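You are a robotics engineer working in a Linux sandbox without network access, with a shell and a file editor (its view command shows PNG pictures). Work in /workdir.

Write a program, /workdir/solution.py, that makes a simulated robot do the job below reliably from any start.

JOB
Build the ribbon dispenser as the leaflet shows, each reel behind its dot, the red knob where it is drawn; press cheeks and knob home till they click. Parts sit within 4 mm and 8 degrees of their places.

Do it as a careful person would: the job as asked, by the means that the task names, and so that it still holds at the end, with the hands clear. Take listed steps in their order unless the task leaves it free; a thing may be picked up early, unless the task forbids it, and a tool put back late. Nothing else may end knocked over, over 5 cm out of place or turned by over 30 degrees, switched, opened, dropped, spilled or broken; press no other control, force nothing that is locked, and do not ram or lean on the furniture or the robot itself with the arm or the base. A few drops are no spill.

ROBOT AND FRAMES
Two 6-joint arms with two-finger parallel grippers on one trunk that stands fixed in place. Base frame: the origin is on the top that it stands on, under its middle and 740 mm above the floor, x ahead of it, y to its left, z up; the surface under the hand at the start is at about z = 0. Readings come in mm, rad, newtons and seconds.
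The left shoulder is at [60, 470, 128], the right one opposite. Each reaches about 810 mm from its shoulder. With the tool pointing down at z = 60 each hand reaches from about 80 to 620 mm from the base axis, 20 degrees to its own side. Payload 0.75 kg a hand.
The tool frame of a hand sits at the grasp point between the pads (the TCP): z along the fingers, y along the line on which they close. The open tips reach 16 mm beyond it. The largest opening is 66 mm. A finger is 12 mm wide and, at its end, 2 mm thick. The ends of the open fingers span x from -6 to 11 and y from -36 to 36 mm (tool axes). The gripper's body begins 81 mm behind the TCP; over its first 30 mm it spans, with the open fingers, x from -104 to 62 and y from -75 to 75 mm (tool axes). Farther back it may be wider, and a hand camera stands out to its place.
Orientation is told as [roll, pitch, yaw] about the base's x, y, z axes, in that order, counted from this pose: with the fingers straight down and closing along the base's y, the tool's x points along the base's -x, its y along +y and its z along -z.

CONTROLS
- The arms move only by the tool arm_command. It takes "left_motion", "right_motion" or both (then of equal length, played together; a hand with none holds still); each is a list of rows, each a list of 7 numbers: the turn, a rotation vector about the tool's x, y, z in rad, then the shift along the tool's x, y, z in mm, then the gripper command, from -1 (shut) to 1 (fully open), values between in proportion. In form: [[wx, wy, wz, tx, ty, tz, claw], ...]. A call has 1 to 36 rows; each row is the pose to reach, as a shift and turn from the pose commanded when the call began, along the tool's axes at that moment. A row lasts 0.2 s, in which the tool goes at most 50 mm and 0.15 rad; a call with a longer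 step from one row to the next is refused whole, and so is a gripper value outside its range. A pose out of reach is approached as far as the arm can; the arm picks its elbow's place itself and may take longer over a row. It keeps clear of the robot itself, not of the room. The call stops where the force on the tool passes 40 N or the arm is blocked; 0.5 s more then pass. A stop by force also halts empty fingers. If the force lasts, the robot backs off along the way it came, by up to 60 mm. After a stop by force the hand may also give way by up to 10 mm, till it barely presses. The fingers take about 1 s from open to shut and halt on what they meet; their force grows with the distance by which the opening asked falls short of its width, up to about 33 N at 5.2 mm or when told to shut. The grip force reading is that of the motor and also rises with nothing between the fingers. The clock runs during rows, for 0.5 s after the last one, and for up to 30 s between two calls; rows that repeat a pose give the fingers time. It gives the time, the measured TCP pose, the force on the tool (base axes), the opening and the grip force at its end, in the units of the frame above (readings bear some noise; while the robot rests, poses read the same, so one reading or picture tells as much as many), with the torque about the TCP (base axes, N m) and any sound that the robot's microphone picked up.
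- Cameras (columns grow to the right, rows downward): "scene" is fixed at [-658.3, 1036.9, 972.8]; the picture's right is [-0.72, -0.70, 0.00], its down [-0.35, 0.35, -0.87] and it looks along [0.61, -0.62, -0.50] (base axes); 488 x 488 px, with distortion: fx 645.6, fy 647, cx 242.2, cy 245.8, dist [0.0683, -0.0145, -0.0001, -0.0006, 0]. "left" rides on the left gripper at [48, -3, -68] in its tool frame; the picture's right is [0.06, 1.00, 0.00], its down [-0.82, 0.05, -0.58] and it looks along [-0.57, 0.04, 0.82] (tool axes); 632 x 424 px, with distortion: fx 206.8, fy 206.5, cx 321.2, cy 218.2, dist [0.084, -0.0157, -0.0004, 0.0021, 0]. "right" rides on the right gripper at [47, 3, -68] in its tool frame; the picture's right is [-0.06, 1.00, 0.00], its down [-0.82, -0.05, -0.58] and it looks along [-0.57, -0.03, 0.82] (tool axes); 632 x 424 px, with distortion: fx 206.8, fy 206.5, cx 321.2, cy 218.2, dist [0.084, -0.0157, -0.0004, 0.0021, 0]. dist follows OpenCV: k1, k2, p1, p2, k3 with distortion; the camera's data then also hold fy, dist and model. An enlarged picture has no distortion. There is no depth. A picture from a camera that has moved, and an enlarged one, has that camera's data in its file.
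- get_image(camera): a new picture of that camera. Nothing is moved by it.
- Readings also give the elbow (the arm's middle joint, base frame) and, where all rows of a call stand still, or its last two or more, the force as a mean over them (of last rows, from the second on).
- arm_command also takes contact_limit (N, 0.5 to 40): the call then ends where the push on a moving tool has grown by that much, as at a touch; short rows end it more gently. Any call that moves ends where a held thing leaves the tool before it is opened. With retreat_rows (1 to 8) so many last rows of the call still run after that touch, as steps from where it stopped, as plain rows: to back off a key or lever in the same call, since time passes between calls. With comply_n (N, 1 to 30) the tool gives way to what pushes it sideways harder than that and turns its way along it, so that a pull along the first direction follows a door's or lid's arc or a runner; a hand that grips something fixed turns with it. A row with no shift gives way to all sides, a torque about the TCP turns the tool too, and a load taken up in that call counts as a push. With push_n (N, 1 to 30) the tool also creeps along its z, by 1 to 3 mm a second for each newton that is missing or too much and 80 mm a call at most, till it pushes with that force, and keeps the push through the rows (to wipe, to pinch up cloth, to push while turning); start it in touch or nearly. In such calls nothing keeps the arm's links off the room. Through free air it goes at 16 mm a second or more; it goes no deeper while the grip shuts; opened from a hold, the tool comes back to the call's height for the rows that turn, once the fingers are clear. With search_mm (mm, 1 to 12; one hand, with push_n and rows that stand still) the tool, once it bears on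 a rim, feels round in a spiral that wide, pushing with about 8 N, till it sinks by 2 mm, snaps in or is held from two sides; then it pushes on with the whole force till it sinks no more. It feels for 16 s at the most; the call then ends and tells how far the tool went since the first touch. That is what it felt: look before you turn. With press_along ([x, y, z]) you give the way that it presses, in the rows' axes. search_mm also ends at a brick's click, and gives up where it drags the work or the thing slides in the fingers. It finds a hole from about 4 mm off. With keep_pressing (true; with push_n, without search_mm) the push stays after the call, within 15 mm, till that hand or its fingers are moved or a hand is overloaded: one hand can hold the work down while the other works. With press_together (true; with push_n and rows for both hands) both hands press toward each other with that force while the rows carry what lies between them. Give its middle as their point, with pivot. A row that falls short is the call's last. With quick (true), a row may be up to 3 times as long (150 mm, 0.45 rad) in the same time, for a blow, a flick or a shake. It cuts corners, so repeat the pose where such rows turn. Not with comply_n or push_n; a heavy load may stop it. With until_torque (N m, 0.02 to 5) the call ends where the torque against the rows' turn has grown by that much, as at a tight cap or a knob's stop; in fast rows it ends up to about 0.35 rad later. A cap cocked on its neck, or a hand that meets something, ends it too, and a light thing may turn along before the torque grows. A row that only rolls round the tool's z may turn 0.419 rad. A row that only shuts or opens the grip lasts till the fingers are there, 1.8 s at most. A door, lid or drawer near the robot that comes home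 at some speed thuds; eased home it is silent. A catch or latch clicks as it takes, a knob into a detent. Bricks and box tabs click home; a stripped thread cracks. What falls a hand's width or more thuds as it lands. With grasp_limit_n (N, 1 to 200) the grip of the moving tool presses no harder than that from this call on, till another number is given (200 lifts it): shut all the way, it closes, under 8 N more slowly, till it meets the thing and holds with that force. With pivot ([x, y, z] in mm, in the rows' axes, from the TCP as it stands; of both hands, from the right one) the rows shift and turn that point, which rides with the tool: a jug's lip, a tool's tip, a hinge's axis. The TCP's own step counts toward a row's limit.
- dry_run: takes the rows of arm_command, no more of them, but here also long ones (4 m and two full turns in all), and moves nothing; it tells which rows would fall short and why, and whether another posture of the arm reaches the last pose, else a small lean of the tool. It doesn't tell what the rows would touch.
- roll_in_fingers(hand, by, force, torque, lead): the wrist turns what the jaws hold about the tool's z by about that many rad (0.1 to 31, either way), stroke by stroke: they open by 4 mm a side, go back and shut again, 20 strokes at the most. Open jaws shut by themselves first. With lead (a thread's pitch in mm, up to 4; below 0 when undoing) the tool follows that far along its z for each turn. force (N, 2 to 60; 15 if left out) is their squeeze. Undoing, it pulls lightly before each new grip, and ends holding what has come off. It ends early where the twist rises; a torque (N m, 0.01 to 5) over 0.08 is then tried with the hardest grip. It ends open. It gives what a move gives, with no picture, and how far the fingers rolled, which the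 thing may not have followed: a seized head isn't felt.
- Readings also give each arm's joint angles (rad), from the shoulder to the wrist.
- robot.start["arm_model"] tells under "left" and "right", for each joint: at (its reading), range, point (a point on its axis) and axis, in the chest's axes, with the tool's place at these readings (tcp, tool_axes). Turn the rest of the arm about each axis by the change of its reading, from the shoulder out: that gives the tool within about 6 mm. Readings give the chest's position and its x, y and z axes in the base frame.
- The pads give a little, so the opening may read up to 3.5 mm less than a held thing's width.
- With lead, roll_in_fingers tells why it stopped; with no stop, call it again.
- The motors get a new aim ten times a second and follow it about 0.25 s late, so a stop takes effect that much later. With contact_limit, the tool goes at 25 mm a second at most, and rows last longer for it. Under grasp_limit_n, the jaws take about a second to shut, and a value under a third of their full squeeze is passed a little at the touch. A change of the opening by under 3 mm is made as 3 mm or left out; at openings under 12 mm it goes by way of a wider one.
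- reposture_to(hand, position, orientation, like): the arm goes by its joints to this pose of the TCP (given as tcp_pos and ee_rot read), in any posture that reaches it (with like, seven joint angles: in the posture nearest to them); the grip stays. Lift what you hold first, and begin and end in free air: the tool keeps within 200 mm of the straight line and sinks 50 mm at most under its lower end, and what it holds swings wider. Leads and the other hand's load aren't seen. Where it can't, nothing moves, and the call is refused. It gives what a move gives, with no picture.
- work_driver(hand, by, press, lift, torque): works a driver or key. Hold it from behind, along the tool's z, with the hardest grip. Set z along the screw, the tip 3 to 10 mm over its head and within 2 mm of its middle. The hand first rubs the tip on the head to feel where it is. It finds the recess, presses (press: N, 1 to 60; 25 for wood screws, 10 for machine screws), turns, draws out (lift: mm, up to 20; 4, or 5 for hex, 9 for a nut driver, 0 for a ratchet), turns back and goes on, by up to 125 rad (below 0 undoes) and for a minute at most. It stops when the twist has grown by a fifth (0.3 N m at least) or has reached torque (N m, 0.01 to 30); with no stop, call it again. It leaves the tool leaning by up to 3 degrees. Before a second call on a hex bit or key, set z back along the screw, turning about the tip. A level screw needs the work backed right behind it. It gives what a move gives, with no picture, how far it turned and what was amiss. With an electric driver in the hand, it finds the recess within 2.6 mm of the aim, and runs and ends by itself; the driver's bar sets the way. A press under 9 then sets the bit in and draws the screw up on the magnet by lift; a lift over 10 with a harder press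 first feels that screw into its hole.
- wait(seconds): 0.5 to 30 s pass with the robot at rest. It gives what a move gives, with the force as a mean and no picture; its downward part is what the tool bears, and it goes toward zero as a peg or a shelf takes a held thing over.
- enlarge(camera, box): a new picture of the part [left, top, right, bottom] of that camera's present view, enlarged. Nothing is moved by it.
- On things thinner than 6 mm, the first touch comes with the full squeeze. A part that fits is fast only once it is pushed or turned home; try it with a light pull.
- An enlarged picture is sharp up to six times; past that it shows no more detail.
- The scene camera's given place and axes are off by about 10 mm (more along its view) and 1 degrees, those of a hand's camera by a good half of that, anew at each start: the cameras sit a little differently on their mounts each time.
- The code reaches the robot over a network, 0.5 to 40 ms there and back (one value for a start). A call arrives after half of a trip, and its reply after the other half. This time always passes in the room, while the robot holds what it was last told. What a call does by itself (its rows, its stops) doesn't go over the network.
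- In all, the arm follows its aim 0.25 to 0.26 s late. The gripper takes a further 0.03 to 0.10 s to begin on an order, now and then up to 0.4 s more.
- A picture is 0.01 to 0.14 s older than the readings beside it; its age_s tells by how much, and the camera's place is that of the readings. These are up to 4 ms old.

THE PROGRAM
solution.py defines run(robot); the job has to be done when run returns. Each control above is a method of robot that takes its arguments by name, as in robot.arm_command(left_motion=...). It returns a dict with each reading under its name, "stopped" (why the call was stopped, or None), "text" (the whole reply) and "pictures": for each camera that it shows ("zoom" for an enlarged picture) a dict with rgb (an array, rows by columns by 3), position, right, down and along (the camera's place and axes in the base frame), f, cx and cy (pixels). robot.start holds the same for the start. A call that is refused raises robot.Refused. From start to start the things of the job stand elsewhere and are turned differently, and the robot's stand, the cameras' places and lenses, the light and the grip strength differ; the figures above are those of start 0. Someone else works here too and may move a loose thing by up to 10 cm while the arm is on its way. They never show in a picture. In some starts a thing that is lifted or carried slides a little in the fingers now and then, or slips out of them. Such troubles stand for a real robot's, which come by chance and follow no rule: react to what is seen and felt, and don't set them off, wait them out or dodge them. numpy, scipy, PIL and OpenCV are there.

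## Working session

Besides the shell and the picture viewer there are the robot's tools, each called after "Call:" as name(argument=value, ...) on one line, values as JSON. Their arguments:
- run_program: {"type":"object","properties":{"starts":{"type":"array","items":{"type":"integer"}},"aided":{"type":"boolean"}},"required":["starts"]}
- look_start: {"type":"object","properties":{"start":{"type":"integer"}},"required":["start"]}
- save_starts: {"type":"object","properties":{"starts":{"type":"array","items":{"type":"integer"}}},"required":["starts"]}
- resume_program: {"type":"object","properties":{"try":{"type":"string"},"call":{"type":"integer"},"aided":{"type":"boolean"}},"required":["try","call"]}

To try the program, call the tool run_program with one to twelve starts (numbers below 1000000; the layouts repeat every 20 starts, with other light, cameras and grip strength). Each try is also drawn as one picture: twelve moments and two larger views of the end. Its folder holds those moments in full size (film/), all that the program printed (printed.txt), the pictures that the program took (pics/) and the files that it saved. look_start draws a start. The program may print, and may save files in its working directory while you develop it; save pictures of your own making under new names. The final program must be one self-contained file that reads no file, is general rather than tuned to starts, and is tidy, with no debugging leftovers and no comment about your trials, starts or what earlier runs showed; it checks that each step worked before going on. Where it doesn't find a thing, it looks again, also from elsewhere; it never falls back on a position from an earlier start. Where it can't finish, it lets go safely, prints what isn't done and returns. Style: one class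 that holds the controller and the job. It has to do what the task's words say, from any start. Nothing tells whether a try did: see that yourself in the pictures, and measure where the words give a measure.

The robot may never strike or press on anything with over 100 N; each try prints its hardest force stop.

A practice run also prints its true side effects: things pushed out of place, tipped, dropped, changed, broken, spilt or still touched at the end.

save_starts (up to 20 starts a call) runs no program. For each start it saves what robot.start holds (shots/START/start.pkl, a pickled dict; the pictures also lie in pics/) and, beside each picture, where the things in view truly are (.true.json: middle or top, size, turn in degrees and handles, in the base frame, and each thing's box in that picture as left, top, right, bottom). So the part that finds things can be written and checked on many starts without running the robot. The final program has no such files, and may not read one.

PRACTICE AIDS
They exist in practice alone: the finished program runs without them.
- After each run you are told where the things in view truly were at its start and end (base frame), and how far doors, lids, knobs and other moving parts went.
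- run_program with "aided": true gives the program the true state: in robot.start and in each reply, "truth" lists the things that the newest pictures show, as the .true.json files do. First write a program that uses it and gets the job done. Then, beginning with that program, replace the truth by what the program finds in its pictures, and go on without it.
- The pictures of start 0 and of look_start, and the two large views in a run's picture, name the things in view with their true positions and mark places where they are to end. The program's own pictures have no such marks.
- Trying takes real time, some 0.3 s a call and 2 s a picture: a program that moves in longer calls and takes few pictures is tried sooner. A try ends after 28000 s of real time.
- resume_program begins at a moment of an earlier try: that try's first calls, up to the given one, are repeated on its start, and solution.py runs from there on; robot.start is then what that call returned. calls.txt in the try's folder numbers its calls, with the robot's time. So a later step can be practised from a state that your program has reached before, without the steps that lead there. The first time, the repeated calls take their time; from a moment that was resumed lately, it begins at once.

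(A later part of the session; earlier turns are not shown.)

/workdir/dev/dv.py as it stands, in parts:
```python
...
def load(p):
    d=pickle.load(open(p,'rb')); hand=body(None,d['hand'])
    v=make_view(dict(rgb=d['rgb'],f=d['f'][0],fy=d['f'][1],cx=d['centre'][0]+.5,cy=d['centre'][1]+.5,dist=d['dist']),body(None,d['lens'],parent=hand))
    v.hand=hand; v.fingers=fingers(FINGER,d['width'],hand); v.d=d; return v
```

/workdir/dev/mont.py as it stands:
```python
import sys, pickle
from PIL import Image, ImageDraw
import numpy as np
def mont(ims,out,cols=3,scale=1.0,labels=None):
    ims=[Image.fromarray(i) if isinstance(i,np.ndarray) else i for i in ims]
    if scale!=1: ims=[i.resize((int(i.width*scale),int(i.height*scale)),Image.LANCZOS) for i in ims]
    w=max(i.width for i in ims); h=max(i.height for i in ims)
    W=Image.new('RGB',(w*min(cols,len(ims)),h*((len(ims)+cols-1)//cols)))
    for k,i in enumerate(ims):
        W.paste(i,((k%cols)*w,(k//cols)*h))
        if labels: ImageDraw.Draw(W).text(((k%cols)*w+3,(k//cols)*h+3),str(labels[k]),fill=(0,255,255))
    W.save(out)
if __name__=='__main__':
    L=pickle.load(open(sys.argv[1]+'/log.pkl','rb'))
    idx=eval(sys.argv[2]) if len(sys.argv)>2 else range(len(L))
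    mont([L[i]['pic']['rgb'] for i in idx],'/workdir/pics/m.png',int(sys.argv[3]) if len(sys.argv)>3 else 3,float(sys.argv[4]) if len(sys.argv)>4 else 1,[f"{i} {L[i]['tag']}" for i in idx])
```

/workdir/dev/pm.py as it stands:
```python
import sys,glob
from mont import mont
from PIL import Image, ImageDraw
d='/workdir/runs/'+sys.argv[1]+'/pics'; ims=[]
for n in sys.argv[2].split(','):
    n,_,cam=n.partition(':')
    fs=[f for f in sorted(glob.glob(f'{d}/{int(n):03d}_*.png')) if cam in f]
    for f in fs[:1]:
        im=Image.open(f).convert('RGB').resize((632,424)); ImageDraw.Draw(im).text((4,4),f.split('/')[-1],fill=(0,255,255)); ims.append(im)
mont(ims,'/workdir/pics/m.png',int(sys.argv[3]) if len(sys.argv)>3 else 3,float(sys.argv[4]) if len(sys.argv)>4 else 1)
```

Call:
run_program(starts=[130,131,132,133,134,135,136,137,138,139])

```text
start 130: the program ran to its end; ended at 778 s after 461 calls; force stops 0; side effects: none; picture: runs/051_start130/film.png
truly, at the start (base frame, mm): dispenser base middle [240.0, -81.0, 14.0], turned 102.0 degrees; satin reel middle [421.0, -318.0, 36.0], turned -180.0 degrees; satin reel middle [421.0, -206.0, 36.0], turned -180.0 degrees; satin reel middle [421.0, -374.0, 36.0], turned -180.0 degrees; satin reel middle [421.0, -262.0, 36.0], turned -180.0 degrees; dispenser rod middle [384.0, 41.0, 27.0], turned 0.0 degrees; end cheek middle [463.0, 20.0, 39.0], turned -90.0 degrees; end cheek middle [463.0, -55.0, 39.0], turned -90.0 degrees; rod knob middle [483.0, 167.0, 19.0], turned -48.0 degrees; parts board middle [430.0, 40.0, 14.0], turned -90.0 degrees; reel rack middle [420.0, -290.0, 8.0], turned -90.0 degrees; dispenser leaflet middle [621.0, -256.0, 133.0], turned -92.0 degrees; teal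 t-shirt middle [330.0, 423.0, 36.0], its own corners (two of the hem, then the upper outer ends) [[335.0, 344.0, 5.0], [327.0, 416.0, 5.0], [429.0, 472.0, 5.0], [254.0, 368.0, 5.0]], the middle of its top edge [354.0, 507.0, 9.0], 20% lying open; washing tub middle [340.0, 420.0, 35.0], turned 0.0 degrees
truly, at the end (base frame, mm): dispenser base middle [253.0, -94.0, 14.0], turned -91.0 degrees; satin reel middle [259.0, -31.0, 48.0], turned 179.0 degrees; satin reel middle [256.0, -74.0, 48.0], turned 179.0 degrees; satin reel middle [256.0, -115.0, 48.0], turned 179.0 degrees; satin reel middle [256.0, -158.0, 48.0], turned 179.0 degrees; dispenser rod middle [258.0, -90.0, 47.0], turned -1.0 degrees; end cheek middle [259.0, 8.0, 39.0], turned -91.0 degrees; end cheek middle [255.0, -196.0, 39.0], turned -91.0 degrees; rod knob middle [256.0, -213.0, 47.0], turned -1.0 degrees; teal t-shirt middle [330.0, 423.0, 36.0], its own corners (two of the hem, then the upper outer ends) [[335.0, 344.0, 5.0], [327.0, 416.0, 5.0], [429.0, 472.0, 5.0], [254.0, 368.0, 5.0]], the middle of its top edge [354.0, 507.0, 9.0], 20% lying open; washing tub middle [340.0, 420.0, 35.0], turned 0.0 degrees; reel rack middle [420.0, -290.0, 8.0], turned -90.0 degrees; checked napkin middle [309.0, -733.0, 20.0], its own corners [[237.0, -684.0, 1.0], [278.0, -793.0, 1.0], [277.0, -769.0, 38.0], [365.0, -613.0, 3.0]], 22% lying open; dispenser leaflet middle [621.0, -256.0, 133.0], turned -92.0 degrees
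The ribbon dispenser is built.

start 131: the program ran to its end; ended at 768 s after 487 calls; force stops 0; side effects: none; picture: runs/051_start131/film.png
truly, at the start (base frame, mm): dispenser base middle [277.0, -35.0, 14.0], turned -83.0 degrees; satin reel middle [421.0, -168.0, 36.0], turned 180.0 degrees; satin reel middle [421.0, -56.0, 36.0], turned 180.0 degrees; satin reel middle [421.0, -224.0, 36.0], turned 180.0 degrees; satin reel middle [421.0, -112.0, 36.0], turned 180.0 degrees; dispenser rod middle [384.0, 191.0, 27.0], turned 0.0 degrees; end cheek middle [463.0, 170.0, 39.0], turned -90.0 degrees; end cheek middle [463.0, 95.0, 39.0], turned -90.0 degrees; rod knob middle [469.0, 291.0, 19.0], turned -80.0 degrees; reel rack middle [420.0, -140.0, 8.0], turned -90.0 degrees; parts board middle [430.0, 190.0, 14.0], turned -90.0 degrees; dispenser leaflet middle [626.0, 7.0, 133.0], turned -89.0 degrees; teal t-shirt middle [331.0, 573.0, 36.0], its own corners (two of the hem, then the upper outer ends) [[335.0, 494.0, 5.0], [327.0, 566.0, 5.0], [429.0, 622.0, 5.0], [254.0, 518.0, 5.0]], the middle of its top edge [354.0, 657.0, 9.0], 20% lying open; washing tub middle [340.0, 570.0, 35.0], turned 0.0 degrees
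truly, at the end (base frame, mm): dispenser base middle [249.0, 0.0, 14.0], turned -91.0 degrees; satin reel middle [254.0, 62.0, 48.0], turned -1.0 degrees; satin reel middle [254.0, 22.0, 48.0], turned 179.0 degrees; satin reel middle [251.0, -21.0, 48.0], turned 179.0 degrees; satin reel middle [250.0, -64.0, 48.0], turned 179.0 degrees; dispenser rod middle [253.0, 5.0, 47.0], turned -1.0 degrees; end cheek middle [254.0, 102.0, 39.0], turned -91.0 degrees; end cheek middle [250.0, -102.0, 39.0], turned -91.0 degrees; rod knob middle [250.0, -117.0, 47.0], turned -1.0 degrees; teal t-shirt middle [331.0, 573.0, 36.0], its own corners (two of the hem, then the upper outer ends) [[335.0, 494.0, 5.0], [327.0, 566.0, 5.0], [429.0, 622.0, 5.0], [254.0, 518.0, 5.0]], the middle of its top edge [354.0, 657.0, 9.0], 20% lying open; checked napkin middle [309.0, -584.0, 20.0], its own corners [[237.0, -535.0, 1.0], [278.0, -643.0, 1.0], [277.0, -620.0, 38.0], [365.0, -463.0, 3.0]], 22% lying open; washing tub middle [340.0, 570.0, 35.0], turned 0.0 degrees; parts board middle [430.0, 190.0, 14.0], turned -90.0 degrees; reel rack middle [420.0, -140.0, 8.0], turned -90.0 degrees
The ribbon dispenser is built.

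start 132: the program ran to its end; ended at 800 s after 483 calls; force stops 0; side effects: none; picture: runs/051_start132/film.png
truly, at the start (base frame, mm): dispenser base middle [224.0, 39.0, 14.0], turned -86.0 degrees; satin reel middle [421.0, -218.0, 36.0], turned -180.0 degrees; satin reel middle [421.0, -106.0, 36.0], turned -180.0 degrees; satin reel middle [421.0, -274.0, 36.0], turned -180.0 degrees; satin reel middle [421.0, -162.0, 36.0], turned -180.0 degrees; dispenser rod middle [388.0, 140.0, 27.0], turned 0.0 degrees; end cheek middle [467.0, 119.0, 39.0], turned -90.0 degrees; end cheek middle [468.0, 44.0, 39.0], turned -90.0 degrees; rod knob middle [466.0, 240.0, 19.0], turned -56.0 degrees; parts board middle [434.0, 139.0, 14.0], turned -90.0 degrees; reel rack middle [420.0, -190.0, 8.0], turned -90.0 degrees; dispenser leaflet middle [630.0, -39.0, 133.0], turned -89.0 degrees; teal t-shirt middle [330.0, 523.0, 36.0], its own corners (two of the hem, then the upper outer ends) [[335.0, 444.0, 5.0], [327.0, 516.0, 5.0], [429.0, 572.0, 5.0], [254.0, 468.0, 5.0]], the middle of its top edge [353.0, 607.0, 9.0], 20% lying open; washing tub middle [340.0, 520.0, 35.0], turned 0.0 degrees
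truly, at the end (base frame, mm): dispenser base middle [243.0, -36.0, 14.0], turned -91.0 degrees; satin reel middle [249.0, 26.0, 48.0], turned 179.0 degrees; satin reel middle [246.0, -15.0, 48.0], turned 179.0 degrees; satin reel middle [245.0, -57.0, 48.0], turned 179.0 degrees; satin reel middle [246.0, -99.0, 48.0], turned 179.0 degrees; dispenser rod middle [247.0, -33.0, 47.0], turned -1.0 degrees; end cheek middle [248.0, 66.0, 39.0], turned 89.0 degrees; end cheek middle [245.0, -138.0, 39.0], turned -91.0 degrees; rod knob middle [245.0, -155.0, 47.0], turned -1.0 degrees; teal t-shirt middle [330.0, 523.0, 36.0], its own corners (two of the hem, then the upper outer ends) [[335.0, 444.0, 5.0], [327.0, 516.0, 5.0], [429.0, 572.0, 5.0], [254.0, 468.0, 5.0]], the middle of its top edge [353.0, 607.0, 9.0], 20% lying open; washing tub middle [340.0, 520.0, 35.0], turned 0.0 degrees; checked napkin middle [309.0, -633.0, 20.0], its own corners [[237.0, -584.0, 1.0], [278.0, -693.0, 1.0], [277.0, -669.0, 38.0], [365.0, -513.0, 3.0]], 22% lying open; reel rack middle [420.0, -190.0, 8.0], turned -90.0 degrees; parts board middle [434.0, 139.0, 14.0], turned -89.0 degrees
Setback: a part has slipped from the fingers.
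The ribbon dispenser is built.

start 133: the program ran to its end; ended at 795 s after 467 calls; force stops 0; side effects: none; picture: runs/051_start133/film.png
truly, at the start (base frame, mm): dispenser base middle [253.0, -42.0, 14.0], turned -102.0 degrees; satin reel middle [421.0, -218.0, 36.0], turned 180.0 degrees; satin reel middle [421.0, -106.0, 36.0], turned 180.0 degrees; satin reel middle [421.0, -274.0, 36.0], turned 180.0 degrees; satin reel middle [421.0, -162.0, 36.0], turned 180.0 degrees; dispenser rod middle [384.0, 141.0, 27.0], turned 0.0 degrees; end cheek middle [463.0, 120.0, 39.0], turned -90.0 degrees; end cheek middle [463.0, 45.0, 39.0], turned -90.0 degrees; rod knob middle [461.0, 222.0, 19.0], turned 75.0 degrees; parts board middle [430.0, 140.0, 14.0], turned -90.0 degrees; reel rack middle [420.0, -190.0, 8.0], turned -90.0 degrees; teal t-shirt middle [331.0, 523.0, 36.0], its own corners (two of the hem, then the upper outer ends) [[335.0, 444.0, 5.0], [327.0, 516.0, 5.0], [429.0, 572.0, 5.0], [254.0, 468.0, 5.0]], the middle of its top edge [354.0, 607.0, 9.0], 20% lying open; washing tub middle [340.0, 520.0, 35.0], turned 0.0 degrees; dispenser leaflet middle [623.0, -50.0, 133.0], turned -88.0 degrees
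truly, at the end (base frame, mm): dispenser base middle [242.0, -23.0, 14.0], turned -92.0 degrees; satin reel middle [247.0, 40.0, 48.0], turned -2.0 degrees; satin reel middle [245.0, -3.0, 48.0], turned 178.0 degrees; satin reel middle [244.0, -44.0, 48.0], turned 178.0 degrees; satin reel middle [243.0, -86.0, 48.0], turned 179.0 degrees; dispenser rod middle [246.0, -20.0, 47.0], turned -2.0 degrees; end cheek middle [249.0, 79.0, 39.0], turned 88.0 degrees; end cheek middle [243.0, -125.0, 39.0], turned -92.0 degrees; rod knob middle [243.0, -142.0, 47.0], turned 178.0 degrees; teal t-shirt middle [331.0, 523.0, 36.0], its own corners (two of the hem, then the upper outer ends) [[335.0, 444.0, 5.0], [327.0, 516.0, 5.0], [429.0, 572.0, 5.0], [254.0, 468.0, 5.0]], the middle of its top edge [354.0, 607.0, 9.0], 20% lying open; washing tub middle [340.0, 520.0, 35.0], turned 0.0 degrees; checked napkin middle [309.0, -634.0, 20.0], its own corners [[237.0, -585.0, 1.0], [278.0, -693.0, 1.0], [277.0, -670.0, 38.0], [365.0, -513.0, 3.0]], 22% lying open; reel rack middle [420.0, -190.0, 8.0], turned -90.0 degrees; parts board middle [430.0, 141.0, 14.0], turned -90.0 degrees
The ribbon dispenser is built.

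start 134: the program ran to its end; ended at 791 s after 497 calls; force stops 0; side effects: none; picture: runs/051_start134/film.png
truly, at the start (base frame, mm): dispenser base middle [244.0, -75.0, 14.0], turned -104.0 degrees; satin reel middle [421.0, -318.0, 36.0], turned -180.0 degrees; satin reel middle [421.0, -206.0, 36.0], turned -180.0 degrees; satin reel middle [421.0, -374.0, 36.0], turned -180.0 degrees; satin reel middle [421.0, -262.0, 36.0], turned -180.0 degrees; dispenser rod middle [384.0, 41.0, 27.0], turned 0.0 degrees; end cheek middle [463.0, 20.0, 39.0], turned -90.0 degrees; end cheek middle [463.0, -55.0, 39.0], turned -90.0 degrees; rod knob middle [461.0, 173.0, 19.0], turned -128.0 degrees; parts board middle [430.0, 40.0, 14.0], turned -90.0 degrees; dispenser leaflet middle [618.0, -81.0, 133.0], turned -91.0 degrees; reel rack middle [420.0, -290.0, 8.0], turned -90.0 degrees; teal t-shirt middle [330.0, 423.0, 36.0], its own corners (two of the hem, then the upper outer ends) [[335.0, 344.0, 5.0], [327.0, 416.0, 5.0], [429.0, 472.0, 5.0], [254.0, 368.0, 5.0]], the middle of its top edge [354.0, 507.0, 9.0], 20% lying open; washing tub middle [340.0, 420.0, 35.0], turned 0.0 degrees
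truly, at the end (base frame, mm): dispenser base middle [245.0, -90.0, 14.0], turned -91.0 degrees; satin reel middle [251.0, -28.0, 48.0], turned 179.0 degrees; satin reel middle [249.0, -68.0, 48.0], turned 179.0 degrees; satin reel middle [248.0, -112.0, 48.0], turned 179.0 degrees; satin reel middle [246.0, -153.0, 48.0], turned 179.0 degrees; dispenser rod middle [250.0, -86.0, 47.0], turned -1.0 degrees; end cheek middle [251.0, 12.0, 39.0], turned -91.0 degrees; end cheek middle [246.0, -192.0, 39.0], turned -92.0 degrees; rod knob middle [247.0, -209.0, 47.0], turned 179.0 degrees; teal t-shirt middle [330.0, 423.0, 36.0], its own corners (two of the hem, then the upper outer ends) [[335.0, 344.0, 5.0], [327.0, 416.0, 5.0], [429.0, 472.0, 5.0], [254.0, 368.0, 5.0]], the middle of its top edge [354.0, 507.0, 9.0], 20% lying open; washing tub middle [340.0, 420.0, 35.0], turned 0.0 degrees; reel rack middle [420.0, -290.0, 8.0], turned -90.0 degrees; checked napkin middle [309.0, -733.0, 20.0], its own corners [[237.0, -684.0, 1.0], [278.0, -793.0, 1.0], [277.0, -769.0, 38.0], [365.0, -613.0, 3.0]], 22% lying open
Setback: the fingers do not get round the pink cheek.
The ribbon dispenser is built.

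start 135: the program ran to its end; ended at 800 s after 464 calls; force stops 0; side effects: none; picture: runs/051_start135/film.png
truly, at the start (base frame, mm): dispenser base middle [229.0, -47.0, 14.0], turned 76.0 degrees; satin reel middle [421.0, -168.0, 36.0], turned 180.0 degrees; satin reel middle [421.0, -56.0, 36.0], turned 180.0 degrees; satin reel middle [421.0, -224.0, 36.0], turned 180.0 degrees; satin reel middle [421.0, -112.0, 36.0], turned 180.0 degrees; dispenser rod middle [384.0, 191.0, 27.0], turned 0.0 degrees; end cheek middle [463.0, 170.0, 39.0], turned -90.0 degrees; end cheek middle [463.0, 95.0, 39.0], turned -90.0 degrees; rod knob middle [465.0, 321.0, 19.0], turned 32.0 degrees; reel rack middle [420.0, -140.0, 8.0], turned -90.0 degrees; parts board middle [430.0, 190.0, 14.0], turned -90.0 degrees; dispenser leaflet middle [623.0, 4.0, 133.0], turned -87.0 degrees
truly, at the end (base frame, mm): dispenser base middle [240.0, -1.0, 14.0], turned -89.0 degrees; satin reel middle [242.0, 61.0, 48.0], turned 1.0 degrees; satin reel middle [244.0, 19.0, 48.0], turned -179.0 degrees; satin reel middle [243.0, -22.0, 48.0], turned -179.0 degrees; satin reel middle [244.0, -65.0, 48.0], turned -179.0 degrees; dispenser rod middle [244.0, 2.0, 47.0], turned 1.0 degrees; end cheek middle [241.0, 101.0, 39.0], turned 91.0 degrees; end cheek middle [246.0, -103.0, 39.0], turned -89.0 degrees; rod knob middle [247.0, -120.0, 47.0], turned 1.0 degrees; teal t-shirt middle [331.0, 573.0, 36.0], its own corners (two of the hem, then the upper outer ends) [[335.0, 494.0, 5.0], [327.0, 566.0, 5.0], [429.0, 622.0, 5.0], [254.0, 518.0, 5.0]], the middle of its top edge [354.0, 657.0, 9.0], 20% lying open; checked napkin middle [309.0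, -584.0, 20.0], its own corners [[237.0, -535.0, 1.0], [278.0, -643.0, 1.0], [277.0, -620.0, 38.0], [365.0, -463.0, 3.0]], 22% lying open; washing tub middle [340.0, 570.0, 35.0], turned 0.0 degrees; parts board middle [430.0, 190.0, 14.0], turned -90.0 degrees; reel rack middle [420.0, -140.0, 8.0], turned -90.0 degrees
The ribbon dispenser is built.

start 136: the program ran to its end; ended at 799 s after 471 calls; force stops 0; side effects: none; picture: runs/051_start136/film.png
truly, at the start (base frame, mm): dispenser base middle [224.0, -20.0, 14.0], turned 79.0 degrees; satin reel middle [421.0, -218.0, 36.0], turned -180.0 degrees; satin reel middle [421.0, -106.0, 36.0], turned -180.0 degrees; satin reel middle [421.0, -274.0, 36.0], turned -180.0 degrees; satin reel middle [421.0, -162.0, 36.0], turned -180.0 degrees; dispenser rod middle [384.0, 141.0, 27.0], turned 0.0 degrees; end cheek middle [463.0, 120.0, 39.0], turned -90.0 degrees; end cheek middle [463.0, 45.0, 39.0], turned -90.0 degrees; rod knob middle [461.0, 248.0, 19.0], turned 102.0 degrees; reel rack middle [420.0, -190.0, 8.0], turned -90.0 degrees; parts board middle [430.0, 140.0, 14.0], turned -90.0 degrees; dispenser leaflet middle [622.0, -45.0, 133.0], turned -93.0 degrees; teal t-shirt middle [330.0, 523.0, 36.0], its own corners (two of the hem, then the upper outer ends) [[335.0, 444.0, 5.0], [327.0, 516.0, 5.0], [429.0, 572.0, 5.0], [254.0, 468.0, 5.0]], the middle of its top edge [353.0, 607.0, 9.0], 20% lying open
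truly, at the end (base frame, mm): dispenser base middle [239.0, -29.0, 14.0], turned -91.0 degrees; satin reel middle [245.0, 33.0, 48.0], turned 179.0 degrees; satin reel middle [242.0, -9.0, 48.0], turned 179.0 degrees; satin reel middle [241.0, -50.0, 48.0], turned 179.0 degrees; satin reel middle [240.0, -94.0, 48.0], turned 179.0 degrees; dispenser rod middle [243.0, -26.0, 47.0], turned -1.0 degrees; end cheek middle [245.0, 72.0, 39.0], turned 89.0 degrees; end cheek middle [240.0, -132.0, 39.0], turned -92.0 degrees; rod knob middle [240.0, -148.0, 47.0], turned 179.0 degrees; teal t-shirt middle [330.0, 523.0, 36.0], its own corners (two of the hem, then the upper outer ends) [[335.0, 444.0, 5.0], [327.0, 516.0, 5.0], [429.0, 572.0, 5.0], [254.0, 468.0, 5.0]], the middle of its top edge [353.0, 607.0, 9.0], 20% lying open; washing tub middle [340.0, 520.0, 35.0], turned 0.0 degrees; checked napkin middle [309.0, -633.0, 20.0], its own corners [[237.0, -584.0, 1.0], [278.0, -693.0, 1.0], [277.0, -669.0, 38.0], [365.0, -513.0, 3.0]], 22% lying open; reel rack middle [420.0, -190.0, 8.0], turned -90.0 degrees; parts board middle [429.0, 141.0, 14.0], turned -90.0 degrees
The ribbon dispenser is built.

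start 137: the program ran to its end; ended at 819 s after 510 calls; force stops 1, the hardest at 40 N; side effects: none; picture: runs/051_start137/film.png
truly, at the start (base frame, mm): dispenser base middle [285.0, -221.0, 14.0], turned 92.0 degrees; satin reel middle [421.0, -268.0, 36.0], turned -180.0 degrees; satin reel middle [421.0, -156.0, 36.0], turned -180.0 degrees; satin reel middle [421.0, -324.0, 36.0], turned -180.0 degrees; satin reel middle [421.0, -212.0, 36.0], turned -180.0 degrees; dispenser rod middle [384.0, 91.0, 27.0], turned 0.0 degrees; end cheek middle [463.0, 70.0, 39.0], turned -90.0 degrees; end cheek middle [463.0, -5.0, 39.0], turned -90.0 degrees; rod knob middle [463.0, 155.0, 19.0], turned 90.0 degrees; parts board middle [430.0, 90.0, 14.0], turned -90.0 degrees; reel rack middle [420.0, -240.0, 8.0], turned -90.0 degrees; dispenser leaflet middle [620.0, -74.0, 133.0], turned -90.0 degrees; teal t-shirt middle [330.0, 473.0, 36.0], its own corners (two of the hem, then the upper outer ends) [[335.0, 394.0, 5.0], [327.0, 466.0, 5.0], [429.0, 522.0, 5.0], [254.0, 418.0, 5.0]], the middle of its top edge [353.0, 557.0, 9.0], 20% lying open; washing tub middle [340.0, 470.0, 35.0], turned 0.0 degrees
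truly, at the end (base frame, mm): dispenser base middle [245.0, -57.0, 14.0], turned -89.0 degrees; satin reel middle [248.0, 5.0, 48.0], turned -179.0 degrees; satin reel middle [248.0, -35.0, 48.0], turned -179.0 degrees; satin reel middle [248.0, -78.0, 48.0], turned -179.0 degrees; satin reel middle [248.0, -120.0, 48.0], turned -179.0 degrees; dispenser rod middle [249.0, -53.0, 47.0], turned 1.0 degrees; end cheek middle [247.0, 45.0, 39.0], turned -89.0 degrees; end cheek middle [249.0, -159.0, 39.0], turned -90.0 degrees; rod knob middle [250.0, -176.0, 47.0], turned -179.0 degrees; teal t-shirt middle [330.0, 473.0, 36.0], its own corners (two of the hem, then the upper outer ends) [[335.0, 394.0, 5.0], [327.0, 466.0, 5.0], [429.0, 522.0, 5.0], [254.0, 418.0, 5.0]], the middle of its top edge [353.0, 557.0, 9.0], 20% lying open; washing tub middle [340.0, 470.0, 35.0], turned 0.0 degrees; reel rack middle [420.0, -240.0, 8.0], turned -90.0 degrees; checked napkin middle [309.0, -683.0, 20.0], its own corners [[237.0, -634.0, 1.0], [278.0, -743.0, 1.0], [277.0, -719.0, 38.0], [365.0, -563.0, 3.0]], 22% lying open; parts board middle [432.0, 93.0, 14.0], turned -90.0 degrees
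Setback: the base could not be put in its place.
The ribbon dispenser is built.

start 138: the program ran to its end; ended at 775 s after 446 calls; force stops 0; side effects: none; picture: runs/051_start138/film.png
truly, at the start (base frame, mm): dispenser base middle [260.0, -53.0, 14.0], turned 108.0 degrees; satin reel middle [421.0, -168.0, 36.0], turned 180.0 degrees; satin reel middle [421.0, -56.0, 36.0], turned 180.0 degrees; satin reel middle [421.0, -224.0, 36.0], turned 180.0 degrees; satin reel middle [421.0, -112.0, 36.0], turned 180.0 degrees; dispenser rod middle [384.0, 191.0, 27.0], turned 0.0 degrees; end cheek middle [463.0, 170.0, 39.0], turned -90.0 degrees; end cheek middle [463.0, 95.0, 39.0], turned -90.0 degrees; rod knob middle [470.0, 310.0, 19.0], turned 94.0 degrees; reel rack middle [420.0, -140.0, 8.0], turned -90.0 degrees; parts board middle [430.0, 190.0, 14.0], turned -90.0 degrees; dispenser leaflet middle [631.0, -6.0, 133.0], turned -89.0 degrees
truly, at the end (base frame, mm): dispenser base middle [241.0, 7.0, 14.0], turned -89.0 degrees; satin reel middle [242.0, 69.0, 48.0], turned 1.0 degrees; satin reel middle [245.0, 27.0, 48.0], turned -179.0 degrees; satin reel middle [244.0, -14.0, 48.0], turned -179.0 degrees; satin reel middle [245.0, -57.0, 48.0], turned -179.0 degrees; dispenser rod middle [245.0, 11.0, 47.0], turned 1.0 degrees; end cheek middle [242.0, 109.0, 39.0], turned 91.0 degrees; end cheek middle [247.0, -95.0, 39.0], turned -89.0 degrees; rod knob middle [248.0, -111.0, 47.0], turned -179.0 degrees; teal t-shirt middle [331.0, 573.0, 36.0], its own corners (two of the hem, then the upper outer ends) [[335.0, 494.0, 5.0], [327.0, 566.0, 5.0], [429.0, 622.0, 5.0], [254.0, 518.0, 5.0]], the middle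 of its top edge [354.0, 657.0, 9.0], 20% lying open; washing tub middle [340.0, 570.0, 35.0], turned 0.0 degrees; checked napkin middle [309.0, -584.0, 20.0], its own corners [[237.0, -535.0, 1.0], [278.0, -643.0, 1.0], [277.0, -620.0, 38.0], [365.0, -463.0, 3.0]], 22% lying open; parts board middle [430.0, 190.0, 14.0], turned -90.0 degrees; reel rack middle [420.0, -140.0, 8.0], turned -90.0 degrees
The ribbon dispenser is built.

start 139: the program ran to its end; ended at 755 s after 461 calls; force stops 0; side effects: none; picture: runs/051_start139/film.png
truly, at the start (base frame, mm): dispenser base middle [234.0, -258.0, 14.0], turned 2.0 degrees; satin reel middle [421.0, -318.0, 36.0], turned 180.0 degrees; satin reel middle [421.0, -206.0, 36.0], turned 180.0 degrees; satin reel middle [421.0, -374.0, 36.0], turned 180.0 degrees; satin reel middle [421.0, -262.0, 36.0], turned 180.0 degrees; dispenser rod middle [374.0, 33.0, 27.0], turned 0.0 degrees; end cheek middle [453.0, 12.0, 39.0], turned -90.0 degrees; end cheek middle [453.0, -63.0, 39.0], turned -90.0 degrees; rod knob middle [471.0, 135.0, 19.0], turned -29.0 degrees; reel rack middle [420.0, -290.0, 8.0], turned -90.0 degrees; parts board middle [420.0, 32.0, 14.0], turned -90.0 degrees; dispenser leaflet middle [623.0, -153.0, 133.0], turned -89.0 degrees
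truly, at the end (base frame, mm): dispenser base middle [234.0, -94.0, 14.0], turned -88.0 degrees; satin reel middle [237.0, -30.0, 48.0], turned -178.0 degrees; satin reel middle [236.0, -72.0, 48.0], turned -178.0 degrees; satin reel middle [238.0, -115.0, 48.0], turned -178.0 degrees; satin reel middle [239.0, -157.0, 48.0], turned -178.0 degrees; dispenser rod middle [238.0, -91.0, 47.0], turned 1.0 degrees; end cheek middle [235.0, 8.0, 39.0], turned -89.0 degrees; end cheek middle [241.0, -196.0, 39.0], turned -88.0 degrees; rod knob middle [241.0, -213.0, 47.0], turned -179.0 degrees; teal t-shirt middle [331.0, 423.0, 36.0], its own corners (two of the hem, then the upper outer ends) [[335.0, 344.0, 5.0], [327.0, 416.0, 5.0], [429.0, 472.0, 5.0], [254.0, 368.0, 5.0]], the middle of its top edge [354.0, 507.0, 9.0], 20% lying open; washing tub middle [340.0, 420.0, 35.0], turned 0.0 degrees; reel rack middle [420.0, -290.0, 8.0], turned -90.0 degrees; checked napkin middle [309.0, -734.0, 20.0], its own corners [[237.0, -685.0, 1.0], [278.0, -793.0, 1.0], [277.0, -770.0, 38.0], [365.0, -613.0, 3.0]], 22% lying open
The ribbon dispenser is built.
```

```bash
cd /workdir/runs; awk '{t=$2+0; printf "%s:%s(%.1f) ", $1, substr($4,1,3), t-p; p=t}' 051_start137/calls.txt | cut -c1-2200; echo; ls 051_start137/pics/*.png | xargs -n1 basename | sort -n | awk -F_ '$1>=30 && $1<=150' | tr '\n' ' '; echo;echo;  awk '{t=$2+0; printf "%s:%s(%.1f) ", $1, substr($4,1,3), t-p; p=t}' 051_start134/calls.txt | cut -c1-1900; echo; ls 051_start134/pics/*.png | xargs -n1 basename | sort -n | awk -F_ '$1>=30 && $1<=150' | tr '\n' ' '
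```

```text
1:arm(4.1) 2:arm(5.3) 3:arm(2.7) 4:enl(0.0) 5:enl(0.4) 6:arm(3.1) 7:enl(0.0) 8:arm(3.2) 9:arm(4.9) 10:get(0.0) 11:arm(5.5) 12:arm(4.9) 13:get(0.0) 14:arm(4.3) 15:enl(0.0) 16:arm(3.6) 17:enl(0.0) 18:arm(7.7) 19:enl(0.0) 20:arm(8.0) 21:arm(1.7) 22:enl(0.0) 23:arm(5.4) 24:enl(0.0) 25:arm(5.9) 26:arm(4.2) 27:enl(0.0) 28:arm(5.9) 29:enl(0.0) 30:arm(4.0) 31:enl(0.0) 32:arm(7.9) 33:arm(2.6) 34:enl(0.0) 35:arm(4.1) 36:enl(0.0) 37:arm(7.0) 38:enl(0.0) 39:arm(4.9) 40:get(0.0) 41:enl(0.1) 42:enl(0.7) 43:enl(0.6) 44:enl(0.7) 45:enl(0.7) 46:arm(4.2) 47:enl(0.0) 48:arm(8.1) 49:arm(1.8) 50:enl(0.0) 51:arm(2.1) 52:enl(0.0) 53:arm(2.3) 54:enl(0.0) 55:arm(1.5) 56:arm(1.3) 57:arm(1.8) 58:arm(1.3) 59:arm(1.3) 60:arm(1.3) 61:arm(1.3) 62:arm(5.3) 63:get(0.0) 64:rep(0.9) 65:arm(3.9) 66:arm(2.0) 67:arm(2.3) 68:arm(0.9) 69:arm(2.1) 70:enl(0.0) 71:enl(0.2) 72:arm(2.3) 73:enl(0.0) 74:arm(2.2) 75:arm(1.3) 76:enl(0.0) 77:arm(2.4) 78:arm(1.3) 79:arm(1.4) 80:enl(0.0) 81:arm(1.5) 82:arm(1.7) 83:arm(1.3) 84:arm(2.1) 85:arm(7.8) 86:arm(7.7) 87:arm(6.5) 88:get(0.0) 89:arm(5.6) 90:get(0.0) 91:arm(2.8) 92:get(0.0) 93:arm(5.3) 94:arm(1.1) 95:arm(2.2) 96:enl(0.0) 97:arm(7.0) 98:arm(4.7) 99:get(0.0) 100:enl(0.1) 101:enl(1.4) 102:arm(8.5) 103:enl(0.0) 104:arm(1.8) 105:arm(1.3) 106:arm(1.3) 107:arm(1.3) 108:enl(0.0) 109:arm(2.4) 110:arm(1.3) 111:arm(1.3) 112:arm(1.9) 113:enl(0.0) 114:arm(4.8) 115:enl(0.0) 116:enl(0.2) 117:arm(2.1) 118:enl(0.0) 119:enl(0.1) 120:arm(1.5) 121:arm(1.3) 122:arm(1.3) 123:arm(1.4) 124:arm(1.3) 125:arm(1.3) 126:arm(7.2) 127:enl(0.0) 128:enl(0.0) 129:arm(1.3) 130:arm(2.3) 131:enl(0.0) 132:enl(0.2) 133:rep(0.8) 134:arm(3.1) 135:enl(0.0) 136:enl(0.2) 137:arm(1.8) 138:arm(1.5) 139:arm(1.5) 140:arm(1.3) 141:arm(2.0) 142:arm(1.8) 143:arm(1.7) 144:arm(1.7) 145:arm(1.7) 146:arm(1.3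) 147:arm(1.7) 148:enl(0.0) 149:enl(0.2) 150:arm(6.6) 151:arm(6.6) 152:enl(0.0) 153:arm(2.2) 154:arm(1.5) 155:arm(1.3) 156:arm(1.4) 157:enl(0.0) 158:arm(2.5) 159:arm(1.4) 160:arm(1.3) 161:arm(1.3) 162:arm(1.9) 163:enl(0.0) 164:arm(7.2) 165:enl(0.0) 166:enl(0.2) 167:arm(2.2) 168:enl(0.0) 169:enl(0.0) 170:arm(1.7) 171:arm(1.3) 172:arm(1.4) 173:arm(1.3) 174:arm(9.1) 175:enl(0.0) 176:enl(0.0) 177:arm(1.7) 178:arm

032_zoom.png 036_zoom.png 039_zoom.png 041_zoom.png 045_zoom.png 048_zoom.png 051_zoom.png 053_right.png 054_zoom.png 055_zoom.png 057_zoom.png 058_zoom.png 059_zoom.png 062_zoom.png 066_zoom.png 068_zoom.png 070_zoom.png 081_right.png 089_zoom.png 090_zoom.png 093_zoom.png 096_zoom.png 101_zoom.png 111_right.png 113_right.png 115_right.png 120_zoom.png 124_left.png 125_zoom.png 126_zoom.png 128_zoom.png 134_zoom.png 139_zoom.png 142_zoom.png 143_zoom.png 145_zoom.png 146_zoom.png 

1:arm(4.3) 2:arm(6.6) 3:arm(2.8) 4:enl(0.0) 5:enl(0.5) 6:arm(3.2) 7:enl(0.0) 8:arm(3.2) 9:arm(5.0) 10:get(0.0) 11:arm(1.8) 12:enl(0.1) 13:arm(5.7) 14:enl(0.0) 15:arm(7.9) 16:arm(2.3) 17:enl(0.1) 18:arm(6.9) 19:enl(0.1) 20:arm(5.3) 21:enl(0.0) 22:arm(8.0) 23:get(0.0) 24:enl(0.1) 25:enl(0.8) 26:enl(0.7) 27:enl(0.7) 28:arm(5.7) 29:enl(0.0) 30:arm(2.7) 31:enl(0.0) 32:arm(2.2) 33:enl(0.0) 34:arm(2.2) 35:enl(0.0) 36:arm(2.0) 37:arm(1.3) 38:arm(1.3) 39:arm(1.2) 40:arm(2.7) 41:get(0.1) 42:arm(3.4) 43:get(0.0) 44:arm(2.1) 45:get(0.0) 46:arm(3.6) 47:arm(1.1) 48:arm(2.2) 49:enl(0.0) 50:arm(7.0) 51:arm(5.5) 52:enl(0.1) 53:arm(5.3) 54:enl(0.0) 55:arm(5.3) 56:enl(0.0) 57:arm(4.7) 58:enl(0.0) 59:arm(8.0) 60:arm(1.1) 61:enl(0.0) 62:arm(8.0) 63:arm(1.7) 64:enl(0.1) 65:arm(7.9) 66:arm(1.7) 67:get(0.1) 68:enl(0.1) 69:enl(1.6) 70:arm(8.8) 71:enl(0.1) 72:arm(1.8) 73:arm(1.3) 74:arm(1.3) 75:arm(1.5) 76:enl(0.0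) 77:arm(2.6) 78:arm(1.4) 79:arm(1.3) 80:arm(1.3) 81:arm(1.0) 82:arm(2.1) 83:arm(5.0) 84:enl(0.0) 85:arm(6.8) 86:get(0.0) 87:enl(0.1) 88:enl(1.4) 89:arm(6.1) 90:arm(6.6) 91:enl(0.0) 92:arm(1.8) 93:arm(1.4) 94:arm(1.3) 95:arm(1.4) 96:enl(0.0) 97:arm(2.6) 98:arm(1.4) 99:arm(1.4) 100:arm(1.4) 101:arm(2.0) 102:arm(2.0) 103:enl(0.0) 104:arm(5.6) 105:enl(0.0) 106:enl(0.2) 107:arm(2.0) 108:enl(0.1) 109:enl(0.0) 110:arm(1.5) 111:arm(1.4) 112:arm(1.3) 113:arm(1.4) 114:arm(1.3) 115:arm(1.5) 116:arm(4.9) 117:enl(0.0) 118:enl(0.1) 119:arm(1.5) 120:arm(2.3) 121:enl(0.0) 122:enl(0.3) 123:rep(0.8) 124:arm(4.5) 125:enl(0.0) 126:enl(0.3) 127:arm(1.8) 128:arm(1.3) 129:arm(1.4) 130:arm(1.3) 131:arm(1.4) 132:arm(1.3) 133:arm(1.4) 134:arm(1.9) 135:arm(1.7) 136:arm(1.8) 137:arm(1.7) 138:arm(1.8) 139:arm(1.5) 140:arm(1.8) 141:enl(0.1) 142:enl(0.2) 143:arm(4.2) 144:enl(0.1) 145:arm(1.8) 146:arm(1.3) 147:arm(1.3) 148:enl(0.1) 149:arm(2.7) 150:arm(1.4) 151:arm(1.3) 152:arm(1.4) 153:arm(1.6) 154:arm(2.0) 155:en

031_right.png 032_zoom.png 033_zoom.png 034_zoom.png 035_zoom.png 038_zoom.png 040_zoom.png 042_zoom.png 045_zoom.png 052_right.png 055_right.png 057_right.png 062_zoom.png 066_zoom.png 069_zoom.png 071_zoom.png 074_zoom.png 078_zoom.png 082_zoom.png 086_left.png 087_zoom.png 088_zoom.png 091_zoom.png 096_zoom.png 106_zoom.png 108_left.png 109_zoom.png 110_zoom.png 114_zoom.png 120_zoom.png 128_zoom.png 130_zoom.png 131_zoom.png 133_zoom.png 134_zoom.png 143_zoom.png 144_zoom.png 148_zoom.png 149_zoom.png 
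```

View /workdir/runs/051_start137/film.png

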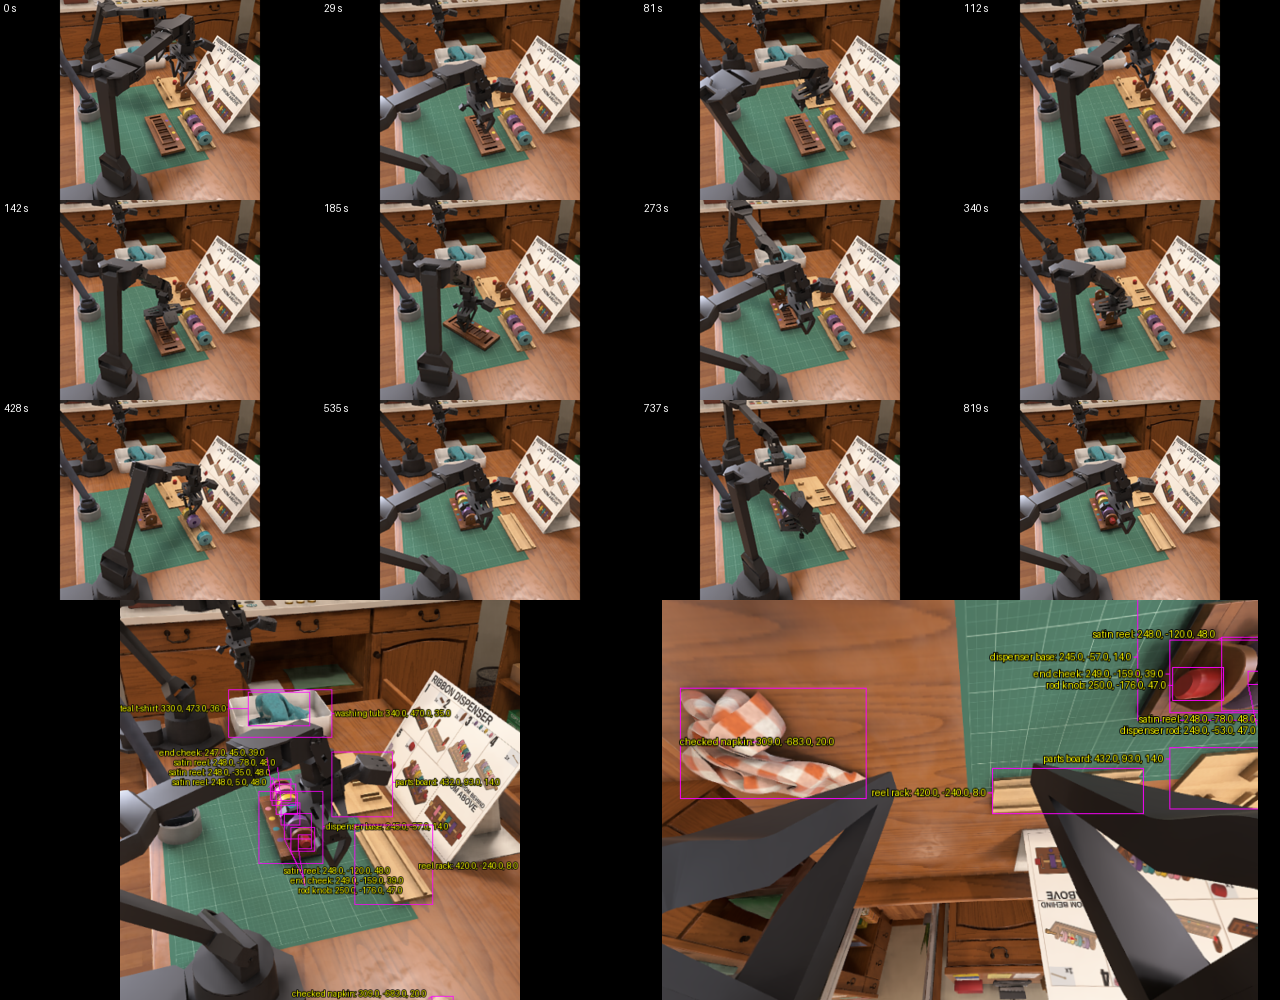

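```bash
cd /workdir/dev; python3 pm.py 051_start137 070,081,089,090,101,111 3 0.8; cp ../pics/m.png ../pics/m1.png; python3 pm.py 051_start134 091,096,109,114,120,128 3 0.8; python3 - <<'E'
import json,glob,numpy as np
np.set_printoptions(precision=3,suppress=True)
for n in ('066','068','070','081','089','101','111'):
    j=json.load(open(glob.glob(f'/workdir/runs/051_start137/pics/{n}_*.json')[0])); print(n,np.array(j['position']),np.array(j['along']),np.array(j['right']))
E
cd ../runs; ls -d *_start17 *_start37 *_start57 *_start77 *_start97 *_start117; grep -h -A6 '> slide_base' 038_start77/out.txt | grep -v '   fit' | cut -c1-260
```

```text
066 [ 284.3 -175.4  176.7] [ 0.008 -0.597 -0.802] [ 0.998 -0.044  0.042]
068 [ 283.6 -175.   151. ] [ 0.01  -0.592 -0.806] [ 0.999 -0.032  0.035]
070 [ 283.7 -174.3  119.8] [ 0.008 -0.59  -0.807] [ 0.999 -0.034  0.034]
081 [ 210.4 -168.8  104.4] [ 0.145 -0.588 -0.796] [0.974 0.227 0.009]
089 [ 219.3 -177.   217. ] [-0.025 -0.613 -0.79 ] [ 0.999 -0.039 -0.001]
101 [ 221.5 -177.7  118.8] [ 0.007 -0.589 -0.808] [ 0.999 -0.029  0.03 ]
111 [ 231.7 -103.   107.7] [ 0.074  0.543 -0.837] [-0.994  0.108 -0.017]
010_start17
024_start57
028_start57
038_start77
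044_start117
[46] > slide_base right 
[50] < sight_base right True (227.4,-54.3,-0.0) z[ 0. -0.  1.] yaw -103.7 rest 2 misfit 0.8 off [-0.    0.26  0.01  2.37 -0.1  -2.76]
[50] slid True [  0.04   0.1  -13.65 -12.6    1.35  -0.02] [ -1.6    1.13  -0.11 -13.57  -3.74  -0.46] 58.2 [-7.3 -6.2  4.6] [-0.23, -0.02, -0.58]ls: cannot access '*_start37': No such file or directory
ls: cannot access '*_start97': No such file or directory
```

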